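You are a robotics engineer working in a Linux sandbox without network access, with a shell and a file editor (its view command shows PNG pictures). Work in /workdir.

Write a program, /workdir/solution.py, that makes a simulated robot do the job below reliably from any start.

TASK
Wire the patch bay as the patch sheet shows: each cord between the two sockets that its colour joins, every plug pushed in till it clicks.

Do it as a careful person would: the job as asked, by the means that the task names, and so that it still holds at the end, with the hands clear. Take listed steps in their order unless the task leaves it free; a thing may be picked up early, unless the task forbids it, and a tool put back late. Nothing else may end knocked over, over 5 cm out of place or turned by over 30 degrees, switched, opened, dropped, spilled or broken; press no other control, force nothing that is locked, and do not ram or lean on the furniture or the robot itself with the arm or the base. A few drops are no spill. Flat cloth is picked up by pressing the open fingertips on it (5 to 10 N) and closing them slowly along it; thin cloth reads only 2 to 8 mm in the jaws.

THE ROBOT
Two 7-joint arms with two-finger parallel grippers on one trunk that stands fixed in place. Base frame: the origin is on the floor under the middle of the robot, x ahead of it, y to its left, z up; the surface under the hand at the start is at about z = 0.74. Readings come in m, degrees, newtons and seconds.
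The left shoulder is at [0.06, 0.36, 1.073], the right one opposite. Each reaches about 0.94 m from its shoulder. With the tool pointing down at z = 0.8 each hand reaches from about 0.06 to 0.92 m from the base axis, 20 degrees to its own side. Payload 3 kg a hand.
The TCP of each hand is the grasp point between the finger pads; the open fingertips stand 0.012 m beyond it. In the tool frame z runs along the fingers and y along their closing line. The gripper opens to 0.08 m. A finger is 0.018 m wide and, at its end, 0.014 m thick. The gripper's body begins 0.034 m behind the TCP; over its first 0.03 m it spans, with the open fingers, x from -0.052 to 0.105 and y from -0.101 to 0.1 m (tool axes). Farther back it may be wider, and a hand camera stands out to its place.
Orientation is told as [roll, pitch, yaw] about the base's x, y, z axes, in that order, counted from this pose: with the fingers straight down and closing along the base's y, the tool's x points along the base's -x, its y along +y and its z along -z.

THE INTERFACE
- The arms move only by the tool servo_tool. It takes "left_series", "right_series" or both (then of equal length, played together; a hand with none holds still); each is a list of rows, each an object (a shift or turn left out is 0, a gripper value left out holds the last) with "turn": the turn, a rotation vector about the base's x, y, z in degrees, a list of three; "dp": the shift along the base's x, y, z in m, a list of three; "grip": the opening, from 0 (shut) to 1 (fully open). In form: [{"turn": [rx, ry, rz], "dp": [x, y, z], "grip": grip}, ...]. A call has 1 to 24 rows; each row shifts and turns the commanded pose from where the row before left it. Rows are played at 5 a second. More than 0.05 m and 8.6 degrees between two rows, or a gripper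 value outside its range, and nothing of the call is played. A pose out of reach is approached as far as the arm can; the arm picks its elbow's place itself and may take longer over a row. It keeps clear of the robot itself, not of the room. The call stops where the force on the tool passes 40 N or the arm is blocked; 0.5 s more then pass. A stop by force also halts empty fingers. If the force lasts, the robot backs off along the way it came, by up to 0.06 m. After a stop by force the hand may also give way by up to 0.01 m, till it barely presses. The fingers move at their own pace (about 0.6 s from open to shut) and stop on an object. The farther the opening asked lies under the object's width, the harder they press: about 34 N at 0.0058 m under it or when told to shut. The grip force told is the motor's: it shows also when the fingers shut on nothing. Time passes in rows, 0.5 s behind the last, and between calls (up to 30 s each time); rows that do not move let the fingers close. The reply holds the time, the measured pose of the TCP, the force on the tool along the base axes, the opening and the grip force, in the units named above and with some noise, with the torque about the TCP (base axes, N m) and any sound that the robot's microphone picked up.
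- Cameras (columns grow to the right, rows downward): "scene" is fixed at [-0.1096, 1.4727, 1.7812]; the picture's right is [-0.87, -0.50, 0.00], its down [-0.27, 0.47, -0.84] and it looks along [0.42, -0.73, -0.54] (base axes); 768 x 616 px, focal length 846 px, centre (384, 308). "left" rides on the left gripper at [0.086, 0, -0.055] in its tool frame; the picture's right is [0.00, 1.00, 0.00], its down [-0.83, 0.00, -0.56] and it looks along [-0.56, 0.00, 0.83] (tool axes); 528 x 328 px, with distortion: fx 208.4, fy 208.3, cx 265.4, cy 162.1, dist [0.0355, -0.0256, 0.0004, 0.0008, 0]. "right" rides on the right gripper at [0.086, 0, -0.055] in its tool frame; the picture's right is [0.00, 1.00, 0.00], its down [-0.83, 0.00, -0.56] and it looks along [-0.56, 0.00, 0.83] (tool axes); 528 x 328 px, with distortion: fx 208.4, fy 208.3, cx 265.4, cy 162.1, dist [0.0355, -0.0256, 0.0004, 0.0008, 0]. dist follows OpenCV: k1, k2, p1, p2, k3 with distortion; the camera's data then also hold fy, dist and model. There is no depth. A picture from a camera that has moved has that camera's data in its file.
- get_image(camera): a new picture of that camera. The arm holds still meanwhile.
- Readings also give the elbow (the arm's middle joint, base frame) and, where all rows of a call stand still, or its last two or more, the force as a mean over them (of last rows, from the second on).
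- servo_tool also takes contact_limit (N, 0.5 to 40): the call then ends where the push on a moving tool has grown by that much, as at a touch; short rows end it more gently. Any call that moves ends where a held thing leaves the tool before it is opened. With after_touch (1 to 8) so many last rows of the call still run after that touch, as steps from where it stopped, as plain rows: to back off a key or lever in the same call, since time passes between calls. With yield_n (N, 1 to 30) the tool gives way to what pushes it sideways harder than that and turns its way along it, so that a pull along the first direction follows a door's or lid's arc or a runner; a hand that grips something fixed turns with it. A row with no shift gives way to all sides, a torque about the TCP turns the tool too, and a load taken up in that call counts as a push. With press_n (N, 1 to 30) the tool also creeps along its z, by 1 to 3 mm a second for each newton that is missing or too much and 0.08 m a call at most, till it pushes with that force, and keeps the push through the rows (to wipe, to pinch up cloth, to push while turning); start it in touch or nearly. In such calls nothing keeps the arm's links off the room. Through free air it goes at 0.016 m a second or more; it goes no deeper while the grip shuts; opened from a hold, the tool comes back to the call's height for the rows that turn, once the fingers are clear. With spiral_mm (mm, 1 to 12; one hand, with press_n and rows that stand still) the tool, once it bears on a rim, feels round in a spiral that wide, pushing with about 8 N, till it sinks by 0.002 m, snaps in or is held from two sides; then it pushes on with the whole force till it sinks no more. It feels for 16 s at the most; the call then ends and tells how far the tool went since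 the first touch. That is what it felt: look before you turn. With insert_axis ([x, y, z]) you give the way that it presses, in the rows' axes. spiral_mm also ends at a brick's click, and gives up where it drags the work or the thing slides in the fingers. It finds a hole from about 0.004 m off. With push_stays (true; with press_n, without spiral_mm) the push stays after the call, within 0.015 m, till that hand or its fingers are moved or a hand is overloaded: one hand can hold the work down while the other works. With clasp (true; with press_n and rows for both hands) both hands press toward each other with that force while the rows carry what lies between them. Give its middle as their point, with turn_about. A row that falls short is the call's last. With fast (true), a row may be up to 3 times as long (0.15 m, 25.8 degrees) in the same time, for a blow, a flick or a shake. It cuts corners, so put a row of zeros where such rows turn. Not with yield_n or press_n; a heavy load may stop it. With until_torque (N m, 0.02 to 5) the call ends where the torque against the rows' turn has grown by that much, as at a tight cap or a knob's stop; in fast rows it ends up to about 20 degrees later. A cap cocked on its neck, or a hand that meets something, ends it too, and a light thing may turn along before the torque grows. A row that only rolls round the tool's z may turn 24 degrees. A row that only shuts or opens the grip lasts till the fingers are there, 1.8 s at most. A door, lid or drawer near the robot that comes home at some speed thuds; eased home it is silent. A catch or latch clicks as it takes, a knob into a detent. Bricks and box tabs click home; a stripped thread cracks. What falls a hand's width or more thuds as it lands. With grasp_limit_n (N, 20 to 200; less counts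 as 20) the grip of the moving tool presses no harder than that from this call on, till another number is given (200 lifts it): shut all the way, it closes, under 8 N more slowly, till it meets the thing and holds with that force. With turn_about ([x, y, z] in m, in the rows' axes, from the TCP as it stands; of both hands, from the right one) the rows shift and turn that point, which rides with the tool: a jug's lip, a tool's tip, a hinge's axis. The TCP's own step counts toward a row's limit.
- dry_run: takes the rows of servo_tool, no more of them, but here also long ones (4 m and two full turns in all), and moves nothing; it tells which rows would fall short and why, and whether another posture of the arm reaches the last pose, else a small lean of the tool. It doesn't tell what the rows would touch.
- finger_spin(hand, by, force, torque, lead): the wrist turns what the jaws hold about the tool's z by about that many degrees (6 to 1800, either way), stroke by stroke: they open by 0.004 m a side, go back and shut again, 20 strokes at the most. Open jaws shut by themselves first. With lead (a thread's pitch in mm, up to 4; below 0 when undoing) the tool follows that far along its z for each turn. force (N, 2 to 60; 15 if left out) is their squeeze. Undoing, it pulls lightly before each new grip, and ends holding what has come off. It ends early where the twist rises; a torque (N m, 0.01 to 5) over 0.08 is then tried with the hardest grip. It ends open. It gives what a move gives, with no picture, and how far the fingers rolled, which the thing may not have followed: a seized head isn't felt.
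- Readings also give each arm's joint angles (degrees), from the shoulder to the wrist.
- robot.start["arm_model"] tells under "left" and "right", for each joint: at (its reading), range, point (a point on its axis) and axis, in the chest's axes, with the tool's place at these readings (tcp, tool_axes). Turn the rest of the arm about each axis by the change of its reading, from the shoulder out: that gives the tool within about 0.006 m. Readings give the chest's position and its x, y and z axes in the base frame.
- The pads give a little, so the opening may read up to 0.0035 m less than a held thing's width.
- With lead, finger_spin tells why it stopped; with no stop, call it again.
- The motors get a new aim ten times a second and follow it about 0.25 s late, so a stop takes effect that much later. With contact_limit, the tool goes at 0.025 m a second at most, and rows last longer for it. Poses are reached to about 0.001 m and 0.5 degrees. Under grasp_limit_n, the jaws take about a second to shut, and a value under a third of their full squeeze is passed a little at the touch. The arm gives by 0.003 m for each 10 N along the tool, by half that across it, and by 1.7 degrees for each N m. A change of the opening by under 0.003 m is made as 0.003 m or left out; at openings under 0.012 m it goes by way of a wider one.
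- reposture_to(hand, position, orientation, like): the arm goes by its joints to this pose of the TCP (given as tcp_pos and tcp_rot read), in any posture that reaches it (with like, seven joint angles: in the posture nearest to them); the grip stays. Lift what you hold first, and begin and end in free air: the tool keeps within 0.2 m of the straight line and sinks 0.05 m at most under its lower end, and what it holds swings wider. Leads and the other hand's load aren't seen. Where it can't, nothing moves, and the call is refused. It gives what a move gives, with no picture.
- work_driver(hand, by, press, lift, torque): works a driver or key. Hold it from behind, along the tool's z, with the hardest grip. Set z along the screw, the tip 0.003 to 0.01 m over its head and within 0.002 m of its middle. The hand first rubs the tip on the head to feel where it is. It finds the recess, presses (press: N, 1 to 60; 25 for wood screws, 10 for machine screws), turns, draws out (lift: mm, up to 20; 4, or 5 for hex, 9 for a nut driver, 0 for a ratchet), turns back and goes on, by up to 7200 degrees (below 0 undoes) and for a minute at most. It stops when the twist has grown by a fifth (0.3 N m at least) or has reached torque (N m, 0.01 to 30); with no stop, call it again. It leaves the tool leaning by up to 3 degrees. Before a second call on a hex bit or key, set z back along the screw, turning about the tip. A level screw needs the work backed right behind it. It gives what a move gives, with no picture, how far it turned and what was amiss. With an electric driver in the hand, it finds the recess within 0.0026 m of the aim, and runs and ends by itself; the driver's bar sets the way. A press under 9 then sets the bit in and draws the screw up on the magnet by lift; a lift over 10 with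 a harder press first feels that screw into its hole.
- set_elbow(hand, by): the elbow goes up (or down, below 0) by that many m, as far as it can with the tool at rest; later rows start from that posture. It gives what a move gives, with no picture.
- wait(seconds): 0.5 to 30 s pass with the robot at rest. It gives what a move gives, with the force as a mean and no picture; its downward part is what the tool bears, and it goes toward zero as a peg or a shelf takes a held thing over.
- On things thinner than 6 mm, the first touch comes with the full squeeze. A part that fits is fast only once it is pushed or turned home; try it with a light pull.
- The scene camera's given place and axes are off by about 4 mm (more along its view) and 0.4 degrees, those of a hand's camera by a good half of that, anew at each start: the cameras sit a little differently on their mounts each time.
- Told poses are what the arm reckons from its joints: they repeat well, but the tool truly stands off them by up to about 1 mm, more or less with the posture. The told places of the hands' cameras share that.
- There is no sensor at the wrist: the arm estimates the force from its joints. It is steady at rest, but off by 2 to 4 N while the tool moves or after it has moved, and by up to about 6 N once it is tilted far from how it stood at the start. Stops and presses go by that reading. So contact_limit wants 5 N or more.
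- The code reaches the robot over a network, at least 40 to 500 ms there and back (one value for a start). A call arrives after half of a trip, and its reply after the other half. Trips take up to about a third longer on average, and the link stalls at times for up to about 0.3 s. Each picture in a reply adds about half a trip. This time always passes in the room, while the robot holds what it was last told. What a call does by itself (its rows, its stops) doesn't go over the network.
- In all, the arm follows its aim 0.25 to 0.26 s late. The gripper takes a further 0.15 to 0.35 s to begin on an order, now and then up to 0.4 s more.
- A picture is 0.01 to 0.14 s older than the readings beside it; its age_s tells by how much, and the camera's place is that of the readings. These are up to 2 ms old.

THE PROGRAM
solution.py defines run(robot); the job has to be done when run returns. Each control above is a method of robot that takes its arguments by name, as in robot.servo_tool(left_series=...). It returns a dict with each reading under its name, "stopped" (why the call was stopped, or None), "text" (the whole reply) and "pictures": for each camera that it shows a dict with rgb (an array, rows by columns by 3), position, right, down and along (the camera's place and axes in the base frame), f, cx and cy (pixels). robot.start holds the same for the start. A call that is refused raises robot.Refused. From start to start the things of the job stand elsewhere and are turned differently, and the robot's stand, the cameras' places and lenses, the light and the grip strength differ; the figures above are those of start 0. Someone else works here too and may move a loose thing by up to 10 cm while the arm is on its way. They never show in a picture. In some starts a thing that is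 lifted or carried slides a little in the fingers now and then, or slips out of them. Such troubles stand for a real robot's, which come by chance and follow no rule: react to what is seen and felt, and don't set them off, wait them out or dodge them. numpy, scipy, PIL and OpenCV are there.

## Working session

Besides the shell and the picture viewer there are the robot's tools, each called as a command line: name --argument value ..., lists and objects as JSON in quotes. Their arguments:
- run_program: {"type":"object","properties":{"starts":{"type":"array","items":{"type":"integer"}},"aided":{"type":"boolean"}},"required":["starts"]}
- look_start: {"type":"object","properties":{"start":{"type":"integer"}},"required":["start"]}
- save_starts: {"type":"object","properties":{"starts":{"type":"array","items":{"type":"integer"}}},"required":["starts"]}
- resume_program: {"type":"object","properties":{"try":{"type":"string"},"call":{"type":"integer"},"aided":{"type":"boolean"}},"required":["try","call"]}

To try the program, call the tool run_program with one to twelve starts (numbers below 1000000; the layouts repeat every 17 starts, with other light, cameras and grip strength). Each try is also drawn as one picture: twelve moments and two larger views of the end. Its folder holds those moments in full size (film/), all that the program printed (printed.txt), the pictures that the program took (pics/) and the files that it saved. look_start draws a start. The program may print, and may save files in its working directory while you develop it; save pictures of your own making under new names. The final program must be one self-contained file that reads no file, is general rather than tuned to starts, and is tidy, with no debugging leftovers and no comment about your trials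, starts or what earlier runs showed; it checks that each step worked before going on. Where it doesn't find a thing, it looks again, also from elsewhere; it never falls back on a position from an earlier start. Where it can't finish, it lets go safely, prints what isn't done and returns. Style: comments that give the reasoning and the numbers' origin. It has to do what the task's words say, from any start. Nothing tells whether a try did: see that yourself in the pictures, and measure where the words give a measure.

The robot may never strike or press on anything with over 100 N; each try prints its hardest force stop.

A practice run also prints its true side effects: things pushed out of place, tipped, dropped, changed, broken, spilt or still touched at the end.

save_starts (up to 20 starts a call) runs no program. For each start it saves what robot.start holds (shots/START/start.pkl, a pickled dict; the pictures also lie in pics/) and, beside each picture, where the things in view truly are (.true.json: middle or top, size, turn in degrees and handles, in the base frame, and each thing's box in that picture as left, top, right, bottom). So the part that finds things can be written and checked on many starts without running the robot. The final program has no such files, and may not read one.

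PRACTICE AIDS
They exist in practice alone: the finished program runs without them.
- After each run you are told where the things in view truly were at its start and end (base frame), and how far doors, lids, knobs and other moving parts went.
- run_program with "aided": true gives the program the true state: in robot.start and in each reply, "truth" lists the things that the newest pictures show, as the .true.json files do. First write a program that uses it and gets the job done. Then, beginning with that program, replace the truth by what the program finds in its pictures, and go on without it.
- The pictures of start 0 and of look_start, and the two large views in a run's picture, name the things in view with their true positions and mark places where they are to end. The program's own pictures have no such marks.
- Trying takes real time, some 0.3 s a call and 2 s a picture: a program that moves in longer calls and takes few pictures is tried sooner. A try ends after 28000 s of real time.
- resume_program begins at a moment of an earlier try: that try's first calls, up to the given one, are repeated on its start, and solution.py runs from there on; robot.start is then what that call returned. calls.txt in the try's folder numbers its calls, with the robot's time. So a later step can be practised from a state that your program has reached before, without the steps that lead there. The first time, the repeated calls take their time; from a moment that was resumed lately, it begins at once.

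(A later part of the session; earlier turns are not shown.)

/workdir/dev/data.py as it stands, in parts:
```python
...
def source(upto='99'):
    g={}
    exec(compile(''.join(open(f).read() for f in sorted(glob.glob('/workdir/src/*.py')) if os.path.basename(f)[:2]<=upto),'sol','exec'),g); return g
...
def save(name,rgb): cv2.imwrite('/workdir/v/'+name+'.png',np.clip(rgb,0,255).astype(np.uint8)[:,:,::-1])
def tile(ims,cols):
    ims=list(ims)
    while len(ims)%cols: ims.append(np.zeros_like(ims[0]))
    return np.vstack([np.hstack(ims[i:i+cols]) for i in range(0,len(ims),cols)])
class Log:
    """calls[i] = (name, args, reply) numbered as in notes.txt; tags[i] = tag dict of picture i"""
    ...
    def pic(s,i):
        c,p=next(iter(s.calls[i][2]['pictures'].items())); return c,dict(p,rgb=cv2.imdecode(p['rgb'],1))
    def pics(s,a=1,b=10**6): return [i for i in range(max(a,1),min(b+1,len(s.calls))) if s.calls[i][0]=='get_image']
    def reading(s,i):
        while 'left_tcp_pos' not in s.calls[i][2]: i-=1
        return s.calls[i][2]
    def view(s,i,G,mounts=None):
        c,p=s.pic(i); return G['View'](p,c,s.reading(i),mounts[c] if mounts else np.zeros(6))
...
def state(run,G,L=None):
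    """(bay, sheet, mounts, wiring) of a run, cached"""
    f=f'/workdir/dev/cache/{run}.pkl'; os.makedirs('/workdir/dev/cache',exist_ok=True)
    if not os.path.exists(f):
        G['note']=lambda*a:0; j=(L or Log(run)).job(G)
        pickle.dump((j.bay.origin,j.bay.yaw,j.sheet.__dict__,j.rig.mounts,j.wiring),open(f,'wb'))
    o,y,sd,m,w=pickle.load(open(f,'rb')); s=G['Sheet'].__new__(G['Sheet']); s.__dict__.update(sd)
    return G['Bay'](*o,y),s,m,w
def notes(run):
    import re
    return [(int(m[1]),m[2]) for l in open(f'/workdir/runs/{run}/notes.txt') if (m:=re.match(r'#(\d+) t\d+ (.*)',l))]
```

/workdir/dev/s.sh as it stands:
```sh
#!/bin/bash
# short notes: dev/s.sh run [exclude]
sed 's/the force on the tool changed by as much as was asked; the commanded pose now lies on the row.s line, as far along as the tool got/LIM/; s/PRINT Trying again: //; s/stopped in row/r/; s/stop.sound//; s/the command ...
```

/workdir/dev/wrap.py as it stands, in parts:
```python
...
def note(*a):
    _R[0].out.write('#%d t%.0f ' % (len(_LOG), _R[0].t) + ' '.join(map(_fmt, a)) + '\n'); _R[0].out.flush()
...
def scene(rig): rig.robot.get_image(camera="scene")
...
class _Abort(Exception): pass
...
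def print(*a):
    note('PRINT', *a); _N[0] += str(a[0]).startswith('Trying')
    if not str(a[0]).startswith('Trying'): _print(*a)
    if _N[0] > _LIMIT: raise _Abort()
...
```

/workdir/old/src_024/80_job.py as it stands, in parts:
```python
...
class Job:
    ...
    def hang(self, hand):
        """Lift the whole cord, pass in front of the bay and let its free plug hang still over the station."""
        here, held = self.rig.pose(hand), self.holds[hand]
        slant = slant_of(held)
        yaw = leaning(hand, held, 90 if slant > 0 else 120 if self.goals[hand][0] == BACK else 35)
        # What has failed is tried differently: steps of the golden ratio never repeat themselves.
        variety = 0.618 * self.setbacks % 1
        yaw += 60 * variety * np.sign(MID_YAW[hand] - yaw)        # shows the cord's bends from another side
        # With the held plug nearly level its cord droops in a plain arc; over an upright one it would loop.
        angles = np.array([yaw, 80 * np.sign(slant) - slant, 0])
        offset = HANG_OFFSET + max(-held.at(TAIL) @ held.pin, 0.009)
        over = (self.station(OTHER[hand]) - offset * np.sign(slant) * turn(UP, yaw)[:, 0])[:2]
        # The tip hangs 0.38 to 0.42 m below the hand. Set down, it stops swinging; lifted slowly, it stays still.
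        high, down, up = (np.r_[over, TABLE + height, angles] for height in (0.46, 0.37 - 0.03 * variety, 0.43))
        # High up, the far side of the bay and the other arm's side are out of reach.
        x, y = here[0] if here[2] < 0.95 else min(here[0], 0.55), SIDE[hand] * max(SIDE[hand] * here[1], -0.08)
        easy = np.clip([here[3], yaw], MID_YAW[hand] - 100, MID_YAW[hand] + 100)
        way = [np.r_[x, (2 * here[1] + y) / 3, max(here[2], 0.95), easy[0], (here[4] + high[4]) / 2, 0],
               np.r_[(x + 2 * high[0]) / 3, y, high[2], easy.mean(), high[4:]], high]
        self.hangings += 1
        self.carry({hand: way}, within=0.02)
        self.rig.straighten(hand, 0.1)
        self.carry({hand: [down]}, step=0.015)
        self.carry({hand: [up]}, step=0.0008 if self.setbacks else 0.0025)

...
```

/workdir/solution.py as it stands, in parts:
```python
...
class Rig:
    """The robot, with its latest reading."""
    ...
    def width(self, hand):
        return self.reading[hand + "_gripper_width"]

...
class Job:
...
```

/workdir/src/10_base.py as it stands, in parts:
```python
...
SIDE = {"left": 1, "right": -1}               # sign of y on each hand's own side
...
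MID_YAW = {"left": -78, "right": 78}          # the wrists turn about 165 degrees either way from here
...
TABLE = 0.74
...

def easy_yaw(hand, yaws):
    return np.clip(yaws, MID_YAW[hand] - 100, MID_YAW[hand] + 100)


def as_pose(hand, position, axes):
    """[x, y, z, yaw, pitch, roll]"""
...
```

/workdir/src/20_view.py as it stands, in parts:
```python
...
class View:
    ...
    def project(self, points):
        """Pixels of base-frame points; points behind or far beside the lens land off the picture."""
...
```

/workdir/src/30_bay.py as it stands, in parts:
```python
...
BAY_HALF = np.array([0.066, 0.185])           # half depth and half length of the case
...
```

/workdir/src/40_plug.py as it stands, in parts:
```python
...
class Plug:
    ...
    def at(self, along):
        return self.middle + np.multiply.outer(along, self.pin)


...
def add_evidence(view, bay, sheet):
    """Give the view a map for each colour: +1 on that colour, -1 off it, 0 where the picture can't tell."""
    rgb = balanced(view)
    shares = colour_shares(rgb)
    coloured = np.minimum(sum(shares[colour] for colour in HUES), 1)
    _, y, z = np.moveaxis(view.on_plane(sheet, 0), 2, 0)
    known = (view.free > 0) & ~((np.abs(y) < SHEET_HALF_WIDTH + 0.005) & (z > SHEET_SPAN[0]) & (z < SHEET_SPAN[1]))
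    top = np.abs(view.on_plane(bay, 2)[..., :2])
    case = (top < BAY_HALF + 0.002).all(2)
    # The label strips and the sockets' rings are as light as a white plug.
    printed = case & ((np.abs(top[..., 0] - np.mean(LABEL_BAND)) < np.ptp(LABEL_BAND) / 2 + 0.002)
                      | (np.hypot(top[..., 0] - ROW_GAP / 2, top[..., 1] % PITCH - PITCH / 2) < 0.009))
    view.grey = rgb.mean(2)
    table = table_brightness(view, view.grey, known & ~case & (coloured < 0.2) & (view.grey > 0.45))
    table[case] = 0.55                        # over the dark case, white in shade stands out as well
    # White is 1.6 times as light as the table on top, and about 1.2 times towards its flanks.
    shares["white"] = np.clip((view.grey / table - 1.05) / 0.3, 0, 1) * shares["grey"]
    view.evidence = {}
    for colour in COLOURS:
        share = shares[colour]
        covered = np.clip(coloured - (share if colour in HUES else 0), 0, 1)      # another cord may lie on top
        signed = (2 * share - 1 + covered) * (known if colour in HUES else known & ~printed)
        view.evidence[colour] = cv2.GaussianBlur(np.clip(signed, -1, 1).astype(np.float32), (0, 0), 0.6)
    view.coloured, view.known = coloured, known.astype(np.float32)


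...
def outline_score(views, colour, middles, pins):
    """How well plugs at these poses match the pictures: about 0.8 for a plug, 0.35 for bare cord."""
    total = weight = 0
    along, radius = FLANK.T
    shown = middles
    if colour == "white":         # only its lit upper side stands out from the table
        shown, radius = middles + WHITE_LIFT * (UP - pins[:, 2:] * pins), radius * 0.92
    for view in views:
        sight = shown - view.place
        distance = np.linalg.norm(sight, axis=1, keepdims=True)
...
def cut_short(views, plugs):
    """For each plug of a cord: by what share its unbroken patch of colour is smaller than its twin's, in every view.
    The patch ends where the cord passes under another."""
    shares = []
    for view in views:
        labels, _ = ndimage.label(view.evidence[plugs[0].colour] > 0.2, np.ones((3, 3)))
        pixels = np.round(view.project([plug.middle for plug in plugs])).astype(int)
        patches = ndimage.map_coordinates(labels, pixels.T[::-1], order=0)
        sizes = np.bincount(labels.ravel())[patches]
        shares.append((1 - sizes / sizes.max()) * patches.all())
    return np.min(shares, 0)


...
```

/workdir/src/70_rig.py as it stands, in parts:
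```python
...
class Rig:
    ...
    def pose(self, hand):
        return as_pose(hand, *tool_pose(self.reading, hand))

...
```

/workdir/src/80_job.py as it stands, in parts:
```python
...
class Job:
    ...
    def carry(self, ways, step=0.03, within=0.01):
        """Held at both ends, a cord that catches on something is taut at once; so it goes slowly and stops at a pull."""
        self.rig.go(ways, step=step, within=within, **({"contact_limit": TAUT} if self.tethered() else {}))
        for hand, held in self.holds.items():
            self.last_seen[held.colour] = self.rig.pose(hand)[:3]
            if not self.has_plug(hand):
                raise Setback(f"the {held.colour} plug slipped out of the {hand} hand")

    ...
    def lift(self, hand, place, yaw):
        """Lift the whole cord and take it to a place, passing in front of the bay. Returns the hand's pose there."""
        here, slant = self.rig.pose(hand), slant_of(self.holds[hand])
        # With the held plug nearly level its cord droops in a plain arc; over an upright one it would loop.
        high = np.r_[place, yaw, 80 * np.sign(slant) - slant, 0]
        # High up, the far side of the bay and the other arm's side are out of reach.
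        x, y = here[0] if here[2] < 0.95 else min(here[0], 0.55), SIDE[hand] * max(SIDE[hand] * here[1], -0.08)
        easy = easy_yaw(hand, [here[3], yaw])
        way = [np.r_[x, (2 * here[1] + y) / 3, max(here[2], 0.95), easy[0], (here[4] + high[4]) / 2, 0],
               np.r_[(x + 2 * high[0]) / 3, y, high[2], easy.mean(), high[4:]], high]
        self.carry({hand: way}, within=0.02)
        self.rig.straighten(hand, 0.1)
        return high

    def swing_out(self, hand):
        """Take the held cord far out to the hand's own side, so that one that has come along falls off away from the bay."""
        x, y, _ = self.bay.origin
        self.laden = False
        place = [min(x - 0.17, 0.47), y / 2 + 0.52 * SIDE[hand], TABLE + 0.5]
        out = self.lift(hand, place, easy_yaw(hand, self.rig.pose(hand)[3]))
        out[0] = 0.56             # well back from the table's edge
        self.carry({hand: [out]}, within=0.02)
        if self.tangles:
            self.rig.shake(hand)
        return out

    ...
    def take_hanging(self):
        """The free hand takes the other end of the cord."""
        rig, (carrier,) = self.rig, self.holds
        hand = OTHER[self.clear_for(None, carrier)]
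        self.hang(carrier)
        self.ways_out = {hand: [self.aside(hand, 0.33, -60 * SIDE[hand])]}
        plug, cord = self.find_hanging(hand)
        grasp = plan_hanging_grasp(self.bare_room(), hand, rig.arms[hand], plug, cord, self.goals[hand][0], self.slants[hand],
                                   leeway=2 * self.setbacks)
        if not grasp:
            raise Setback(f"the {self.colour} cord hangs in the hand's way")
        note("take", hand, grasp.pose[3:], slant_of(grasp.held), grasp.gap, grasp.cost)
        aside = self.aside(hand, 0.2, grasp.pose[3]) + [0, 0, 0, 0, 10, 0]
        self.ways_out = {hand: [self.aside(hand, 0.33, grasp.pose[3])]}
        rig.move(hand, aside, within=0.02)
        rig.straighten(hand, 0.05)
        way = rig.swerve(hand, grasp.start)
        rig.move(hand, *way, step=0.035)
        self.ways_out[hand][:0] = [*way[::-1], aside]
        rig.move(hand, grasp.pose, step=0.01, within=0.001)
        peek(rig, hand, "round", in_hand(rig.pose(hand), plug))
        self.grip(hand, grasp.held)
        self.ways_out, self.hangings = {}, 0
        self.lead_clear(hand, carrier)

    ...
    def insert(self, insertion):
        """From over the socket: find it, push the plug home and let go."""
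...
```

```bash
cd /workdir && python - <<'E'
p='src/80_job.py'; s=open(p).read()
def rep(a,b):
    global s
    assert s.count(a)==1,(s.count(a),a)
    s=s.replace(a,b)
rep("easy_yaw(hand, self.rig.pose(hand)[3]))","-60 * SIDE[hand])")
rep("easy = easy_yaw(hand, [here[3], yaw])","easy = np.clip([here[3], yaw], MID_YAW[hand] - 100, MID_YAW[hand] + 100)")
open(p,'w').write(s)
p='src/10_base.py'; s=open(p).read()
rep('''def easy_yaw(hand, yaws):
    return np.clip(yaws, MID_YAW[hand] - 100, MID_YAW[hand] + 100)


''','')
open(p,'w').write(s)
E
grep -E " (swing|elbow|stray|short) " runs/02[34]_*/notes.txt | sed -E 's/runs.//; s/.notes.txt//; s/(\.[0-9]{2})[0-9]+/\1/g' | cut -c1-210 | head -60
```

```text
023_start53:#310 t746 elbow left 0.22 [161.2 17.2 -133.9 113.2 -1.4 77.8 86.5] [0.71 -13.2 29.6 113.0 -7.4 78.4 90.8] 0.00
023_start53:#310 t746 swing left [161.2 17.2 -133.9 113.2 -1.4 77.8 86.5] [0.71 -13.2 29.6 113.0 -7.4 78.4 90.8]
023_start61:#490 t1136 stray right [0.62 -0.32 1.0 -0.10 27.8 -0.10] ([0.51 -0.32 1.0 238.6 -16.0 -0.00], [0.51 -0.32 0.80 238.6 -16.0 -0.00]) [-5.4 24.1 10.0 89.1 -1.9 94.9 5.2]
023_start66:#185 t405 stray left [0.40 0.14 0.92 -179.9 19.8 0.20] ([0.40 0.14 0.95 -178.0 2.9 0.00], [0.36 0.14 1.2 -178.0 -14.0 0.00], [0.34 0.09 1.2 -215.0 -14.0 0.00]) [114.0 27.8 -90.1 137.0 -140.3 -30.0 -
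023_start66:#185 t405 stray left [0.40 0.14 0.92 -179.9 19.8 0.20] ([0.40 0.14 0.95 -178.0 2.9 0.00], [0.35 0.14 1.2 -178.0 -14.0 0.00], [0.33 0.05 1.2 -177.9 -14.0 0.00]) [114.0 27.8 -90.1 137.0 -140.3 -30.0 -
023_start66:#185 t405 stray left [0.40 0.14 0.92 -179.9 19.8 0.20] ([0.40 0.14 0.95 -178.0 2.9 0.00], [0.36 0.14 1.2 -178.0 -14.0 0.00], [0.34 0.08 1.2 -200.8 -14.0 0.00]) [114.0 27.8 -90.1 137.0 -140.3 -30.0 -
023_start66:#185 t405 stray left [0.40 0.14 0.92 -179.9 19.8 0.20] ([0.40 0.14 0.95 -178.0 2.9 0.00], [0.35 0.14 1.2 -170.9 -14.0 0.00], [0.33 0.03 1.2 -163.8 -14.0 0.00]) [114.0 27.8 -90.1 137.0 -140.3 -30.0 -
023_start66:#190 t418 elbow left 0.06 [46.8 27.2 -19.6 122.3 -163.5 -33.1 15.4] [24.5 5.8 6.7 156.2 -1.6 18.1 -147.1] 0.00
023_start66:#190 t418 swing left [46.8 27.2 -19.6 122.3 -163.5 -33.1 15.4] [24.5 5.8 6.7 156.2 -1.6 18.1 -147.1]
024_start60:#425 t1077 short left [0.54 0.07 1.1 74.4 65.9 -0.50] [0.46 0.10 1.1 75.0 66.0 0.00] [-2.6 7.1 16.3 121.8 68.3 75.2 53.7]
024_start60:#479 t1230 short left [0.63 0.18 1.0 75.0 67.5 0.40] [0.63 0.18 0.85 75.0 74.0 0.00] [-6.7 24.1 7.2 103.6 60.6 86.4 50.9]
024_start60:#526 t1380 elbow left 0.07 [-140.6 20.0 156.8 153.1 -10.9 45.7 -34.9] [14.7 -18.5 2.3 153.4 1.1 44.9 -43.7] 0.00
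024_start60:#526 t1380 swing left [-140.6 20.0 156.8 153.1 -10.9 45.7 -34.9] [14.7 -18.5 2.3 153.4 1.1 44.9 -43.7]
024_start67:#153 t362 short left [0.36 0.05 1.2 -215.2 -21.9 0.10] [0.33 0.04 1.2 -215.2 -21.9 0.10] [36.7 -8.7 6.0 112.6 3.7 97.7 -173.0]
024_start67:#288 t740 elbow left 0.01 [-124.5 24.7 158.5 147.0 -29.8 43.3 -125.7] [32.8 -23.2 0.57 148.0 -16.7 39.7 -135.3] 0.00
024_start67:#288 t740 swing left [-124.5 24.7 158.5 147.0 -29.8 43.3 -125.7] [32.8 -23.2 0.57 148.0 -16.7 39.7 -135.3]
024_start68:#83 t220 short left [0.68 0.16 0.95 68.0 65.8 0.40] [0.69 0.16 0.85 67.5 66.0 0.00] [22.8 46.5 -30.1 82.8 75.0 103.3 44.9]
024_start68:#410 t1172 elbow left 0.03 [-144.9 17.8 150.0 150.2 -12.3 46.3 -45.0] [8.8 -15.5 -3.1 150.4 -1.4 45.3 -53.1] 0.00
024_start68:#410 t1172 swing left [-144.9 17.8 150.0 150.2 -12.3 46.3 -45.0] [8.8 -15.5 -3.1 150.4 -1.4 45.3 -53.1]
024_start68:#438 t1249 short right [0.38 0.04 1.2 163.6 -14.1 0.00] [0.31 0.05 1.2 163.6 -14.1 0.00] [36.0 -4.5 10.0 108.4 13.3 82.9 -120.2]
024_start68:#625 t1809 short right [0.58 -0.04 1.1 -75.2 65.4 -0.30] [0.51 -0.07 1.1 -75.0 65.8 0.00] [-10.6 15.4 28.0 112.7 64.2 70.7 58.5]
024_start75:#441 t1099 elbow left 0.06 [162.9 22.8 -155.8 155.3 12.6 46.5 -63.3] [10.0 -21.3 -4.2 155.6 -2.1 45.9 -52.3] 0.00
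024_start75:#441 t1099 swing left [162.9 22.8 -155.8 155.3 12.6 46.5 -63.3] [10.0 -21.3 -4.2 155.6 -2.1 45.9 -52.3]
024_start78:#421 t1024 stray right [0.69 -0.41 1.0 0.00 27.6 0.30] ([0.59 -0.33 1.0 245.5 -4.2 14.7], [0.59 -0.33 0.81 245.5 -4.2 14.7]) [-0.20 37.8 -6.1 67.1 1.3 102.8 -6.0]
024_start81:#461 t1206 short left [0.37 0.33 1.2 -85.3 10.1 -0.20] [0.29 0.10 1.2 -177.9 10.1 0.00] [9.3 -43.0 1.5 138.2 -8.7 87.6 -74.4]
024_start81:#480 t1251 short left [0.33 0.13 1.2 -201.2 -5.4 0.00] [0.33 0.13 1.2 -200.8 -5.9 0.00] [38.7 -32.3 -0.20 130.1 1.5 87.3 -162.7]
024_start81:#553 t1452 short right [0.47 -0.05 1.2 89.1 -6.5 0.10] [0.50 -0.01 1.2 -54.6 -5.7 0.00] [9.8 -11.6 22.1 116.5 10.4 71.2 -60.7]
024_start81:#572 t1494 short right [0.45 0.07 1.2 56.5 -13.7 0.10] [0.53 0.02 1.2 -17.5 -13.9 0.00] [20.1 -4.1 26.4 107.8 4.8 62.4 -11.5]
024_start81:#636 t1670 short right [0.49 -0.07 1.2 102.2 -14.8 -0.30] [0.53 0.04 1.2 -3.4 -13.9 0.00] [8.2 -11.9 18.8 119.7 19.5 68.6 -82.1]
024_start81:#676 t1777 short right [0.50 -0.01 1.2 -49.4 -14.0 0.10] [0.50 -0.01 1.2 -49.2 -14.0 0.00] [7.9 0.90 34.9 99.1 -14.7 80.9 94.7]
024_start81:#715 t1875 short right [0.50 -0.05 1.2 82.9 -5.7 -0.40] [0.53 0.02 1.2 -12.1 -5.9 0.00] [8.7 -6.7 23.3 107.9 7.1 74.5 -52.6]
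024_start82:#358 t930 short right [0.49 0.10 0.87 161.5 58.2 0.10] [0.50 0.13 0.85 157.5 66.2 0.00] [53.2 32.2 5.9 111.7 -81.5 59.8 -42.7]
```

```bash
cd /workdir && cat > dev/exp1.py <<'E'

# ---- experiment: provoke a tangle ----
_cut, _order, _swing, _lead, _shake = cut_short, working_order, Job.swing_out, Job.lead_clear, Rig.shake
_S = dict(picks=0, swings=0)
def cut_short(views, plugs):
    _S['picks'] += 1; c = _cut(views, plugs); note('cut', c)
    return c[::-1] if _S['picks'] == 1 else c
def working_order(wiring):
    o = _order(wiring); return [c for c in o if c[0] == 'yellow']
def _sw(self, hand):
    _S['swings'] += 1
    if _S['swings'] == 1 and not self.tangles:
        self.laden = False; return
    out = _swing(self, hand); scene(self.rig); return out
def _sh(self, hand):
    scene(self.rig); _shake(self, hand); note('shaken', self.reading['stopped'], self.reading.get('heard'), self.width(hand))
def _ld(self, *a): scene(self.rig); raise _Abort()
Job.swing_out, Job.lead_clear, Rig.shake = _sw, _ld, _sh
E
cat src/*.py dev/wrap.py dev/exp1.py > solution.py
```

```text
(no output)
```

run_program --starts '[81,98,64,47]'

```text
start 81: the program crashed; ended at 159 s after 65 calls; force stops 0; side effects: pb yellow b is still touched; picture: runs/025_start81/film.png
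truly, at the start (base frame, m): green patch cord middle [0.51, 0.327, 0.743]; green cord plug middle [0.396, 0.284, 0.747], turned 93.0 degrees; green cord plug middle [0.41, 0.324, 0.747], turned 72.0 degrees; red patch cord middle [0.753, 0.504, 0.743]; red cord plug middle [0.626, 0.486, 0.747], turned -92.0 degrees; red cord plug middle [0.627, 0.528, 0.747], turned 89.0 degrees; white patch cord middle [0.681, 0.6, 0.743]; white cord plug middle [0.554, 0.586, 0.747], turned 87.0 degrees; white cord plug middle [0.557, 0.628, 0.747], turned -94.0 degrees; blue patch cord middle [0.609, -0.092, 0.746]; blue cord plug middle [0.491, -0.063, 0.747], turned -105.0 degrees; blue cord plug middle [0.5, -0.022, 0.747], turned -110.0 degrees; orange patch cord middle [0.544, -0.114, 0.744]; orange cord plug middle [0.434, -0.176, 0.747], turned 82.0 degrees; orange cord plug middle [0.419, -0.141, 0.747], turned 112.0 degrees; yellow patch cord middle [0.486, -0.191, 0.745]
truly, at the end (base frame, m): green patch cord middle [0.51, 0.327, 0.743]; green cord plug middle [0.396, 0.284, 0.747], turned 93.0 degrees; green cord plug middle [0.41, 0.324, 0.747], turned 72.0 degrees; red patch cord middle [0.753, 0.504, 0.743]; red cord plug middle [0.626, 0.486, 0.747], turned -92.0 degrees; red cord plug middle [0.627, 0.528, 0.747], turned 89.0 degrees; white patch cord middle [0.681, 0.6, 0.743]; white cord plug middle [0.554, 0.586, 0.747], turned 87.0 degrees; white cord plug middle [0.557, 0.628, 0.747], turned -94.0 degrees; blue patch cord middle [0.607, -0.096, 0.744]; blue cord plug middle [0.491, -0.064, 0.747], turned 71.0 degrees; blue cord plug middle [0.5, -0.023, 0.747], turned 70.0 degrees; orange patch cord middle [0.521, -0.496, 0.942]; orange cord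 plug middle [0.582, -0.475, 0.916], turned 98.0 degrees; orange cord plug middle [0.463, -0.457, 0.769], turned 148.0 degrees; yellow patch cord middle [0.529, -0.499, 1.071]
Traceback (most recent call last):
  File "solution.py", line 2043, in run
    try: _run(_R[0])
         ~~~~^^^^^^^
  File "solution.py", line 1984, in run
    job.wire()
    ~~~~~~~~^^
  File "solution.py", line 1967, in wire
    self.advance()
    ~~~~~~~~~~~~^^
  File "solution.py", line 1918, in advance
    return self.swing_out(hand) if held.colour == self.colour and self.tangles < 2 else self.set_aside(hand)
           ~~~~~~~~~~~~~~^^^^^^
  File "solution.py", line 2060, in _sw
    out = _swing(self, hand); scene(self.rig); return out
  File "solution.py", line 1583, in swing_out
    self.rig.shake(hand)
    ~~~~~~~~~~~~~~^^^^^^
  File "solution.py", line 2062, in _sh
    scene(self.rig); _shake(self, hand); note('shaken', self.reading['stopped'], self.reading.get('heard'), self.width(hand))
          ^^^^^^^^
AttributeError: 'Rig' object has no attribute 'rig'

start 98: the program ran to its end; ended at 169 s after 83 calls; force stops 0; side effects: pb yellow a is still touched; pb yellow b is still touched; pb yellow cord is still touched; picture: runs/025_start98/film.png
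truly, at the start (base frame, m): green patch cord middle [0.509, 0.328, 0.743]; green cord plug middle [0.396, 0.284, 0.747], turned 93.0 degrees; green cord plug middle [0.41, 0.324, 0.747], turned 72.0 degrees; red patch cord middle [0.753, 0.504, 0.743]; red cord plug middle [0.626, 0.486, 0.747], turned -92.0 degrees; red cord plug middle [0.627, 0.528, 0.747], turned 89.0 degrees; white patch cord middle [0.681, 0.6, 0.743]; white cord plug middle [0.554, 0.586, 0.747], turned 87.0 degrees; white cord plug middle [0.557, 0.628, 0.747], turned -94.0 degrees; blue patch cord middle [0.609, -0.092, 0.746]; blue cord plug middle [0.491, -0.063, 0.747], turned -105.0 degrees; blue cord plug middle [0.5, -0.022, 0.747], turned -110.0 degrees; orange patch cord middle [0.544, -0.114, 0.744]; orange cord plug middle [0.434, -0.176, 0.747], turned 82.0 degrees; orange cord plug middle [0.419, -0.141, 0.747], turned 112.0 degrees; yellow patch cord middle [0.486, -0.191, 0.745]
truly, at the end (base frame, m): green cord plug middle [0.396, 0.284, 0.747], turned 93.0 degrees; red patch cord middle [0.753, 0.504, 0.743]; red cord plug middle [0.626, 0.486, 0.747], turned -92.0 degrees; red cord plug middle [0.627, 0.528, 0.747], turned 89.0 degrees; white patch cord middle [0.681, 0.6, 0.743]; white cord plug middle [0.554, 0.586, 0.747], turned 87.0 degrees; white cord plug middle [0.557, 0.628, 0.747], turned -94.0 degrees; blue patch cord middle [0.607, -0.096, 0.744]; blue cord plug middle [0.491, -0.064, 0.747], turned 71.0 degrees; blue cord plug middle [0.5, -0.023, 0.747], turned 69.0 degrees; orange patch cord middle [0.376, -0.059, 0.745]; orange cord plug middle [0.482, -0.087, 0.747], turned 86.0 degrees; orange cord plug middle [0.455, -0.16, 0.75], turned 86.0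 degrees; yellow patch cord middle [0.403, 0.048, 1.004]; yellow cord plug middle [0.42, 0.027, 0.789], turned 178.0 degrees; yellow cord plug middle [0.317, 0.05, 1.159], turned -64.0 degrees
aborted

start 64: the program crashed; ended at 125 s after 63 calls; force stops 0; side effects: pb yellow b is still touched; picture: runs/025_start64/film.png
truly, at the start (base frame, m): green patch cord middle [0.51, 0.327, 0.743]; green cord plug middle [0.396, 0.284, 0.747], turned 93.0 degrees; green cord plug middle [0.41, 0.324, 0.747], turned 72.0 degrees; red patch cord middle [0.753, 0.504, 0.743]; red cord plug middle [0.626, 0.486, 0.747], turned -92.0 degrees; red cord plug middle [0.627, 0.528, 0.747], turned 89.0 degrees; white patch cord middle [0.681, 0.6, 0.743]; white cord plug middle [0.554, 0.586, 0.747], turned 87.0 degrees; white cord plug middle [0.557, 0.628, 0.747], turned -94.0 degrees; blue patch cord middle [0.609, -0.092, 0.746]; blue cord plug middle [0.491, -0.063, 0.747], turned -105.0 degrees; blue cord plug middle [0.5, -0.022, 0.747], turned -110.0 degrees; orange patch cord middle [0.544, -0.114, 0.744]; orange cord plug middle [0.434, -0.176, 0.747], turned 82.0 degrees; orange cord plug middle [0.419, -0.141, 0.747], turned 112.0 degrees; yellow patch cord middle [0.486, -0.191, 0.745]
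truly, at the end (base frame, m): green patch cord middle [0.51, 0.327, 0.743]; green cord plug middle [0.396, 0.284, 0.747], turned 93.0 degrees; green cord plug middle [0.41, 0.324, 0.747], turned 72.0 degrees; red patch cord middle [0.753, 0.504, 0.743]; red cord plug middle [0.626, 0.486, 0.747], turned -92.0 degrees; white patch cord middle [0.681, 0.6, 0.743]; blue patch cord middle [0.608, -0.095, 0.744]; blue cord plug middle [0.491, -0.064, 0.747], turned 72.0 degrees; blue cord plug middle [0.502, -0.02, 0.747], turned 67.0 degrees; orange patch cord middle [0.362, -0.125, 0.744]; orange cord plug middle [0.427, -0.031, 0.747], turned -37.0 degrees; orange cord plug middle [0.421, -0.006, 0.747], turned 144.0 degrees; yellow patch cord middle [0.558, -0.524, 1.079]; yellow cord plug middle [0.568, -0.567, 0.865], turned 78.0 degrees; yellow cord plug middle [0.569, -0.43, 1.229], turned -177.0 degrees
Traceback (most recent call last):
  File "solution.py", line 2043, in run
    try: _run(_R[0])
         ~~~~^^^^^^^
  File "solution.py", line 1984, in run
    job.wire()
    ~~~~~~~~^^
  File "solution.py", line 1967, in wire
    self.advance()
    ~~~~~~~~~~~~^^
  File "solution.py", line 1918, in advance
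    return self.swing_out(hand) if held.colour == self.colour and self.tangles < 2 else self.set_aside(hand)
           ~~~~~~~~~~~~~~^^^^^^
  File "solution.py", line 2060, in _sw
    out = _swing(self, hand); scene(self.rig); return out
  File "solution.py", line 1583, in swing_out
    self.rig.shake(hand)
    ~~~~~~~~~~~~~~^^^^^^
  File "solution.py", line 2062, in _sh
    scene(self.rig); _shake(self, hand); note('shaken', self.reading['stopped'], self.reading.get('heard'), self.width(hand))
          ^^^^^^^^
AttributeError: 'Rig' object has no attribute 'rig'

start 47: the program ran to its end; ended at 234 s after 102 calls; force stops 0; side effects: pb yellow a is still touched; pb yellow b is still touched; pb yellow cord is still touched; picture: runs/025_start47/film.png
truly, at the start (base frame, m): green patch cord middle [0.509, 0.328, 0.743]; green cord plug middle [0.396, 0.284, 0.747], turned 93.0 degrees; green cord plug middle [0.41, 0.324, 0.747], turned 72.0 degrees; red patch cord middle [0.753, 0.504, 0.743]; red cord plug middle [0.626, 0.486, 0.747], turned -92.0 degrees; red cord plug middle [0.627, 0.528, 0.747], turned 89.0 degrees; white patch cord middle [0.681, 0.6, 0.743]; white cord plug middle [0.554, 0.586, 0.747], turned 87.0 degrees; white cord plug middle [0.557, 0.628, 0.747], turned -94.0 degrees; blue patch cord middle [0.609, -0.092, 0.746]; blue cord plug middle [0.491, -0.063, 0.747], turned -105.0 degrees; blue cord plug middle [0.5, -0.022, 0.747], turned -110.0 degrees; orange patch cord middle [0.544, -0.114, 0.744]; orange cord plug middle [0.434, -0.176, 0.747], turned 82.0 degrees; orange cord plug middle [0.419, -0.141, 0.747], turned 112.0 degrees; yellow patch cord middle [0.486, -0.191, 0.745]
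truly, at the end (base frame, m): green patch cord middle [0.509, 0.328, 0.743]; red patch cord middle [0.753, 0.504, 0.743]; red cord plug middle [0.626, 0.486, 0.747], turned -92.0 degrees; red cord plug middle [0.627, 0.528, 0.747], turned 89.0 degrees; white patch cord middle [0.681, 0.6, 0.743]; blue patch cord middle [0.608, -0.097, 0.744]; blue cord plug middle [0.488, -0.079, 0.747], turned 81.0 degrees; blue cord plug middle [0.5, -0.024, 0.747], turned 70.0 degrees; orange patch cord middle [0.372, -0.035, 0.744]; orange cord plug middle [0.473, -0.064, 0.747], turned 89.0 degrees; orange cord plug middle [0.462, -0.13, 0.751], turned 107.0 degrees; yellow patch cord middle [0.4, 0.046, 0.998]; yellow cord plug middle [0.425, 0.033, 0.782], turned -164.0 degrees; yellow cord plug middle [0.323, 0.012, 1.161], turned -71.0 degrees; patch sheet middle [0.85, 0.154, 0.873], turned -75.0 degrees
aborted
```

```bash
cd /workdir; for s in 81 98 64 47; do echo == $s; W=170 dev/s.sh 025_start$s 'peck|grip|close|^ |Trace|Attr' | head -20; done; python - <<'E'
import sys,subprocess; sys.path.insert(0,'dev')
from data import *
ims=[]
for s in (81,98,64,47):
    L=Log(f'025_start{s}'); pics=[i for i in L.pics(30) if L.pic(i)[0]=='left'][:4:2]
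    for i in pics:
        im=L.pic(i)[1]['rgb']; im=np.clip(im*(135/np.percentile(im,60)),0,255).astype(np.uint8); cv2.putText(im,f'{s} {i}',(5,18),0,.6,(255,255,0),2); ims.append(im)
save('m',tile(ims,4))
E
```

```text
== 81
#36 t75 cut [0.291 0]
#36 t75 pick yellow (0.804, 0.776) [0.380 -0.245 0.747] right [215.5 -24.0 0] -66 0.028 0.416 None False 1 False
#55 t124 the orange cord hangs on the yellow one.

#65 t159 real 230 s
== 98
#35 t57 cut [0.304 0]
#35 t57 pick yellow (0.784, 0.77) [0.379 -0.244 0.747] right [215.5 -24.0 0] -66 0.028 0.417 None False 1 False
#54 t97 hanging (([-6.8 -48.2 -24.3], [-0.091 -0.086 -0.992], 0.307))
#54 t97 hanging (([9.0 -25.8 -23.0], [0.046 -0.219 -0.974], 0.391))
#54 t97 the yellow plug was not seen hanging still.
#75 t156 hanging (([-7.4 -8.2 -14.5], [-0.041 0.011 -0.999], 0.729))
#75 t156 hanging (([-7.9 -7.8 -14.0], [-0.040 0.009 -0.999], 0.743))
#75 t156 take left [63.8 58.6 4.5] -58 0.018 3.56
#83 t168 real 309 s
== 64
#35 t56 cut [0.323 0]
#35 t56 pick yellow (0.755, 0.74) [0.381 -0.244 0.747] right [215.3 -24.0 0] -66 0.028 0.417 None False 1 False
#53 t94 the orange cord hangs on the yellow one.
#61 t123    None thud

#63 t125 real 204 s
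== 47
#35 t61 cut [0 0]
#35 t61 pick yellow (0.723, 0.721) [0.382 -0.244 0.747] right [215.4 -24.0 0] -66 0.028 0.418 None False 0 False
#53 t102 hanging (([-3.7 -15.8 -11.7], [-0.026 -0.131 -0.990], 0.5))
#53 t102 hanging (([11.2 6.7 -20.6], [0.025 0.017 -0.999], 0.557))
#53 t102 the yellow plug was not seen hanging still.
#74 t164 hanging (([-10.1 15.4 -3.8], [0.020 0.011 -0.999], 0.364))
#74 t164 hanging ()
#74 t164 the yellow plug was not seen hanging still.
#94 t221 hanging (([-7.1 -11.4 -21.2], [-0.023 -0.016 -0.999], 0.641))
#94 t221 hanging (([-7.0 -11.5 -21.0], [-0.029 -0.015 -0.999], 0.626))
#94 t221 take left [93.5 66.9 3.9] -66 0.016 4.05
#102 t233 real 430 s
```

View /workdir/v/m.png

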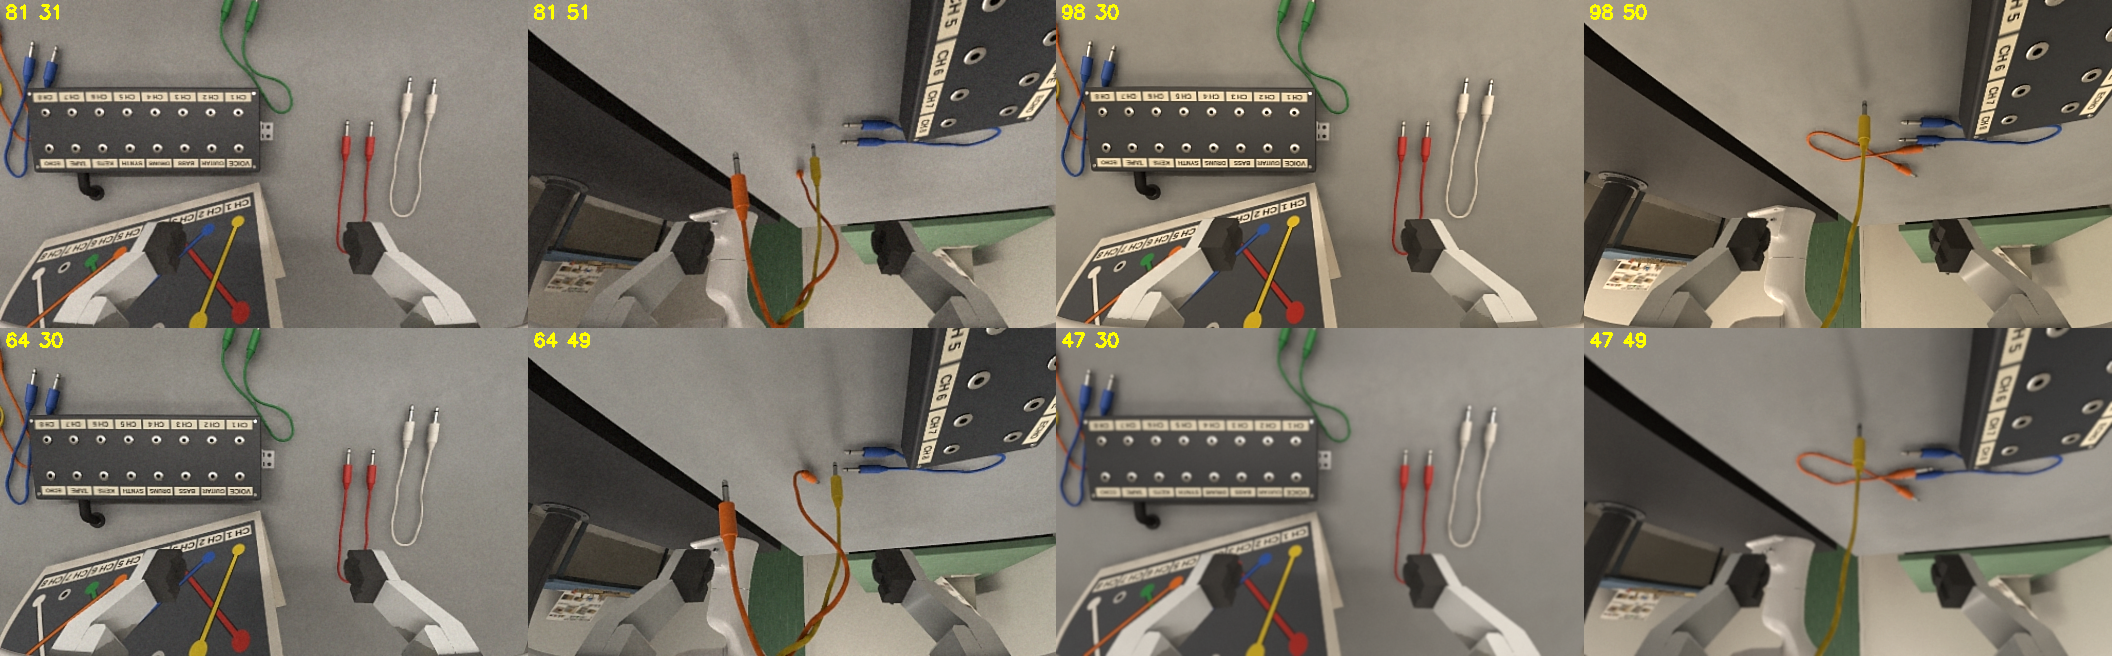

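```bash
cd /workdir && sed -i 's/^    scene(self.rig); _shake/    scene(self); _shake/' dev/exp1.py && cat > /tmp/t2.py <<'E'
import sys; sys.path.insert(0,'/workdir/dev')
from data import *
from scipy import ndimage
G=source(); G['note']=lambda*a:0
ims=[]
for a in sys.argv[1:]:
    run,_,c=a.partition(':'); L=Log(run); bay,sheet,mounts,wiring=state(run,G,L)
    i,t=[(i,t) for i,t in notes(run) if t.startswith('pick '+c)][0]
    views=[L.view(k,G,mounts) for k in L.pics(1,i)[-2:]]
    for v in views: G['add_evidence'](v,bay,sheet)
    plugs=G['find_plugs'](views,c)[:2]
    out=[]
    for v in views:
        px=np.round(v.project([p.middle for p in plugs])).astype(int); row=[]
        for th in (.05,.1,.2,.3,.4,.5,.6):
            lab,_=ndimage.label(v.evidence[c]>th,np.ones((3,3))); pt=lab[px[:,1],px[:,0]]
            row.append('=' if pt[0]==pt[1] else '%d/%d'%tuple(np.bincount(lab.ravel())[pt]))
        out.append(' '.join(row))
        u,w=v.project(plugs[0].at(-.11)); M=np.array([[.25,0,u-52],[0,.25,w-52]])
        f=lambda im:cv2.warpAffine(im,M,(420,420),flags=cv2.WARP_INVERSE_MAP|cv2.INTER_NEAREST)
        ims+=[f(np.float32(v.rgb*140/np.percentile(v.rgb,60))),np.stack([f(v.evidence[c])*127+127]*3,-1)]
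    print(a,' | '.join(out))
save('m',tile(ims[:8],4))
E
python /tmp/t2.py 025_start47:yellow 025_start64:yellow 025_start81:yellow 025_start98:yellow 024_start78:blue 024_start95:blue 023_start61:blue 024_start92:yellow 024_start75:yellow 023_start58:green 024_start75:green 024_start92:green 023_start52:yellow 024_start60:green 023_start55:green 024_start82:green
```

```text
025_start47:yellow 304/504 261/470 229/197 195/184 185/173 173/166 162/155 | 400/558 382/534 344/466 303/196 205/180 182/169 171/163
025_start64:yellow 364/566 343/532 314/487 283/223 209/199 181/176 168/164 | 419/616 402/579 372/550 339/495 253/245 220/196 178/172
025_start81:yellow 355/541 339/512 312/459 283/236 196/187 175/170 166/157 | 414/597 404/579 380/536 345/476 316/210 232/188 180/172
025_start98:yellow 388/589 379/569 353/520 321/468 293/413 196/197 178/171 | 435/653 427/630 403/579 375/527 347/479 318/206 273/191
024_start78:blue 319/358 310/350 295/335 277/318 270/294 253/273 232/200 | 356/472 348/456 330/427 316/406 304/382 283/355 265/341
024_start95:blue 324/395 311/381 294/357 278/328 270/311 259/278 217/244 | 357/479 353/466 340/429 315/407 302/375 280/357 265/329
023_start61:blue 382/325 376/315 355/303 332/287 302/271 276/255 251/222 | 577/369 552/359 518/339 424/322 391/305 367/287 346/270
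024_start92:yellow 494/376 473/366 440/321 377/292 218/199 177/175 156/169 | 587/405 571/384 525/364 456/324 250/222 173/205 165/180
024_start75:yellow = = 401/303 277/260 183/178 164/170 154/162 | = = = 267/433 212/197 184/174 161/163
023_start58:green 204/337 203/319 191/272 183/213 178/159 173/155 162/150 | = 230/558 213/495 202/223 193/205 180/191 173/159
024_start75:green 194/330 190/296 178/204 171/166 168/151 162/147 151/141 | = = = 306/203 182/180 162/172 157/169
024_start92:green 205/471 199/451 178/330 174/267 169/195 158/182 152/169 | = = = 209/493 193/252 185/215 179/193
023_start52:yellow = = = 361/395 318/310 270/262 169/194 | = = = = = = 213/299
024_start60:green 207/222 200/215 188/170 162/158 154/148 147/144 140/139 | 230/217 223/209 192/187 184/175 168/165 160/160 153/152
023_start55:green 191/197 186/195 177/187 163/173 146/157 140/149 135/140 | 243/246 235/235 218/216 189/184 171/165 160/160 153/153
024_start82:green 249/237 201/229 183/174 163/166 151/160 145/154 136/145 | 470/256 446/229 256/184 209/178 195/170 167/160 158/153
```

View /workdir/v/m.png

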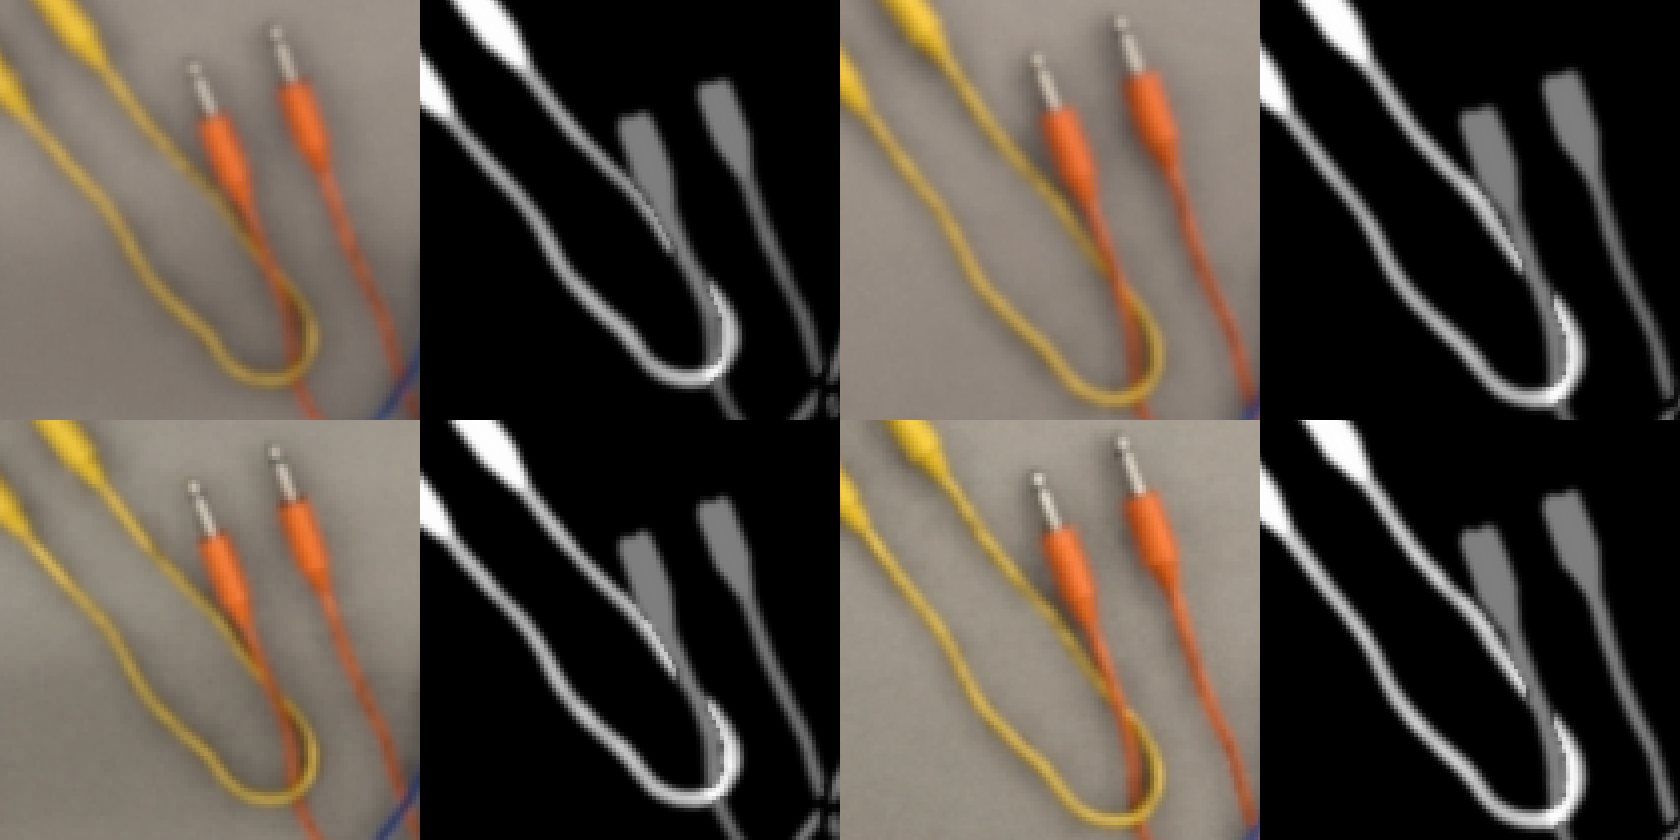

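```bash
cd /workdir && python - <<'E'
def rep(a,b):
    global s
    assert s.count(a)==1,(s.count(a),a)
    s=s.replace(a,b)
p='src/40_plug.py'; s=open(p).read()
rep("view.coloured, view.known = coloured, known.astype(np.float32)","view.shares, view.coloured, view.known = shares, coloured, known.astype(np.float32)")
rep("ndimage.label(view.evidence[plugs[0].colour] > 0.2, np.ones((3, 3)))","ndimage.label(view.known * view.shares[plugs[0].colour] > 0.35, np.ones((3, 3)))")
open(p,'w').write(s)
p='src/80_job.py'; s=open(p).read()
rep('''        place = [min(x - 0.17, 0.47), y / 2 + 0.52 * SIDE[hand], TABLE + 0.5]
        out = self.lift(hand, place, -60 * SIDE[hand])
        out[0] = 0.56             # well back from the table's edge
        self.carry({hand: [out]}, within=0.02)
''','''        place = np.array([0.56, y / 2 + 0.52 * SIDE[hand], TABLE + 0.5])          # well back from the table's edge
        if SIDE[hand] * (self.rig.pose(hand)[1] - y) < BAY_HALF[1] + 0.04:         # the bay is in between
            self.lift(hand, [min(x - 0.17, 0.47), *place[1:]], -60 * SIDE[hand])
        out = self.lift(hand, place, -60 * SIDE[hand])
''')
open(p,'w').write(s)
E
sed -i "s/for th in (.05,.1,.2,.3,.4,.5,.6):/for th in (.15,.25,.35,.45,.55):/; s/v.evidence\[c\]>th/v.known*v.shares[c]>th/" /tmp/t2.py
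python /tmp/t2.py 025_start47:yellow 025_start64:yellow 025_start81:yellow 025_start98:yellow 024_start78:blue 024_start95:blue 023_start61:blue 024_start92:yellow 024_start75:yellow 023_start58:green 024_start75:green 024_start92:green 023_start52:yellow 024_start60:green 023_start55:green 024_start82:green 024_start81:blue 024_start98:blue 024_start67:blue 024_start67:white 024_start71:yellow 023_start53:green 023_start53:white; grep -n "BAY_HALF =" src/*.py
```

```text
025_start47:yellow 506/841 457/765 420/675 362/595 308/504 | 585/900 539/818 493/731 448/650 398/561
025_start64:yellow 525/836 473/780 441/706 402/635 358/566 | 577/890 537/828 503/763 461/693 417/610
025_start81:yellow 505/790 472/744 427/662 397/598 359/543 | 566/851 529/789 492/739 449/671 413/605
025_start98:yellow 511/814 486/765 453/707 422/644 393/591 | 577/886 549/813 506/765 474/705 438/652
024_start78:blue 431/516 397/474 369/421 339/389 314/355 | 479/768 440/706 406/646 381/500 353/466
024_start95:blue 444/533 413/484 388/441 356/413 318/388 | 495/784 454/711 418/661 383/506 357/471
023_start61:blue 638/436 480/404 437/363 406/338 380/320 | 793/491 729/453 672/419 615/389 557/362
024_start92:yellow = = 644/459 579/422 504/382 | = = = = 597/411
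024_start75:yellow = = = = = | = = = = =
023_start58:green = = = = = | = = = = =
024_start75:green = = = = = | = = = = =
024_start92:green = = = = = | = = = = =
023_start52:yellow = = = = = | = = = = =
024_start60:green 299/365 277/329 258/300 234/264 212/226 | 336/405 305/371 286/338 259/301 232/257
023_start55:green 452/387 391/343 356/309 308/271 191/209 | 548/458 492/414 437/373 397/332 246/289
024_start82:green 617/326 549/307 479/278 413/262 270/240 | 782/365 705/337 626/310 543/291 480/259
024_start81:blue 673/419 619/388 557/353 501/335 447/315 | = = = 262/362 245/337
024_start98:blue 674/408 616/383 563/355 237/326 225/303 | 820/459 750/428 688/394 635/374 579/353
024_start67:blue = = = = = | = = = = =
024_start67:white = = = = 160/188 | = = = = 360/396
024_start71:yellow = = = = = | = = = = =
023_start53:green 636/364 580/337 512/317 472/297 430/275 | 758/401 695/373 639/347 578/322 518/294
023_start53:white 462/331 446/296 431/282 408/267 392/255 | 529/329 506/321 485/307 454/286 426/262
src/30_bay.py:10:BAY_HALF = np.array([0.066, 0.185])           # half depth and half length of the case
```

```bash
cd /workdir && sed -i 's/view.shares\[plugs\[0\].colour\] > 0.35/view.shares[plugs[0].colour] > 0.45/' src/40_plug.py && python - <<'E'
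import sys; sys.path.insert(0,'dev')
from data import *
f={s:round(Log(f'025_start{s}').calls[0][2]['pictures']['left']['f'],2) for s in (81,64,98,47)}; print(f)
s=open('dev/exp1.py').read()
s=s.replace("return c[::-1] if _S['picks'] == 1 else c","return c[::-1] if _S['picks'] == 1 and _bad() else c")
s=s.replace("if _S['swings'] == 1 and not self.tangles:","if _S['swings'] == 1 and not self.tangles and _bad() == 2:")
s=s.replace("def cut_short","def _bad(): return {%r: 2, %r: 2, %r: 1}.get(round(_R[0].start['pictures']['left']['f'], 2), 0)\ndef cut_short"%(f[81],f[64],f[98]))
open('dev/exp1.py','w').write(s)
E
cat src/*.py dev/wrap.py dev/exp1.py > solution.py; python -c "import ast;ast.parse(open('/workdir/solution.py').read())"
```

```text
{81: 208.4, 64: 208.4, 98: 208.4, 47: 208.4}
```

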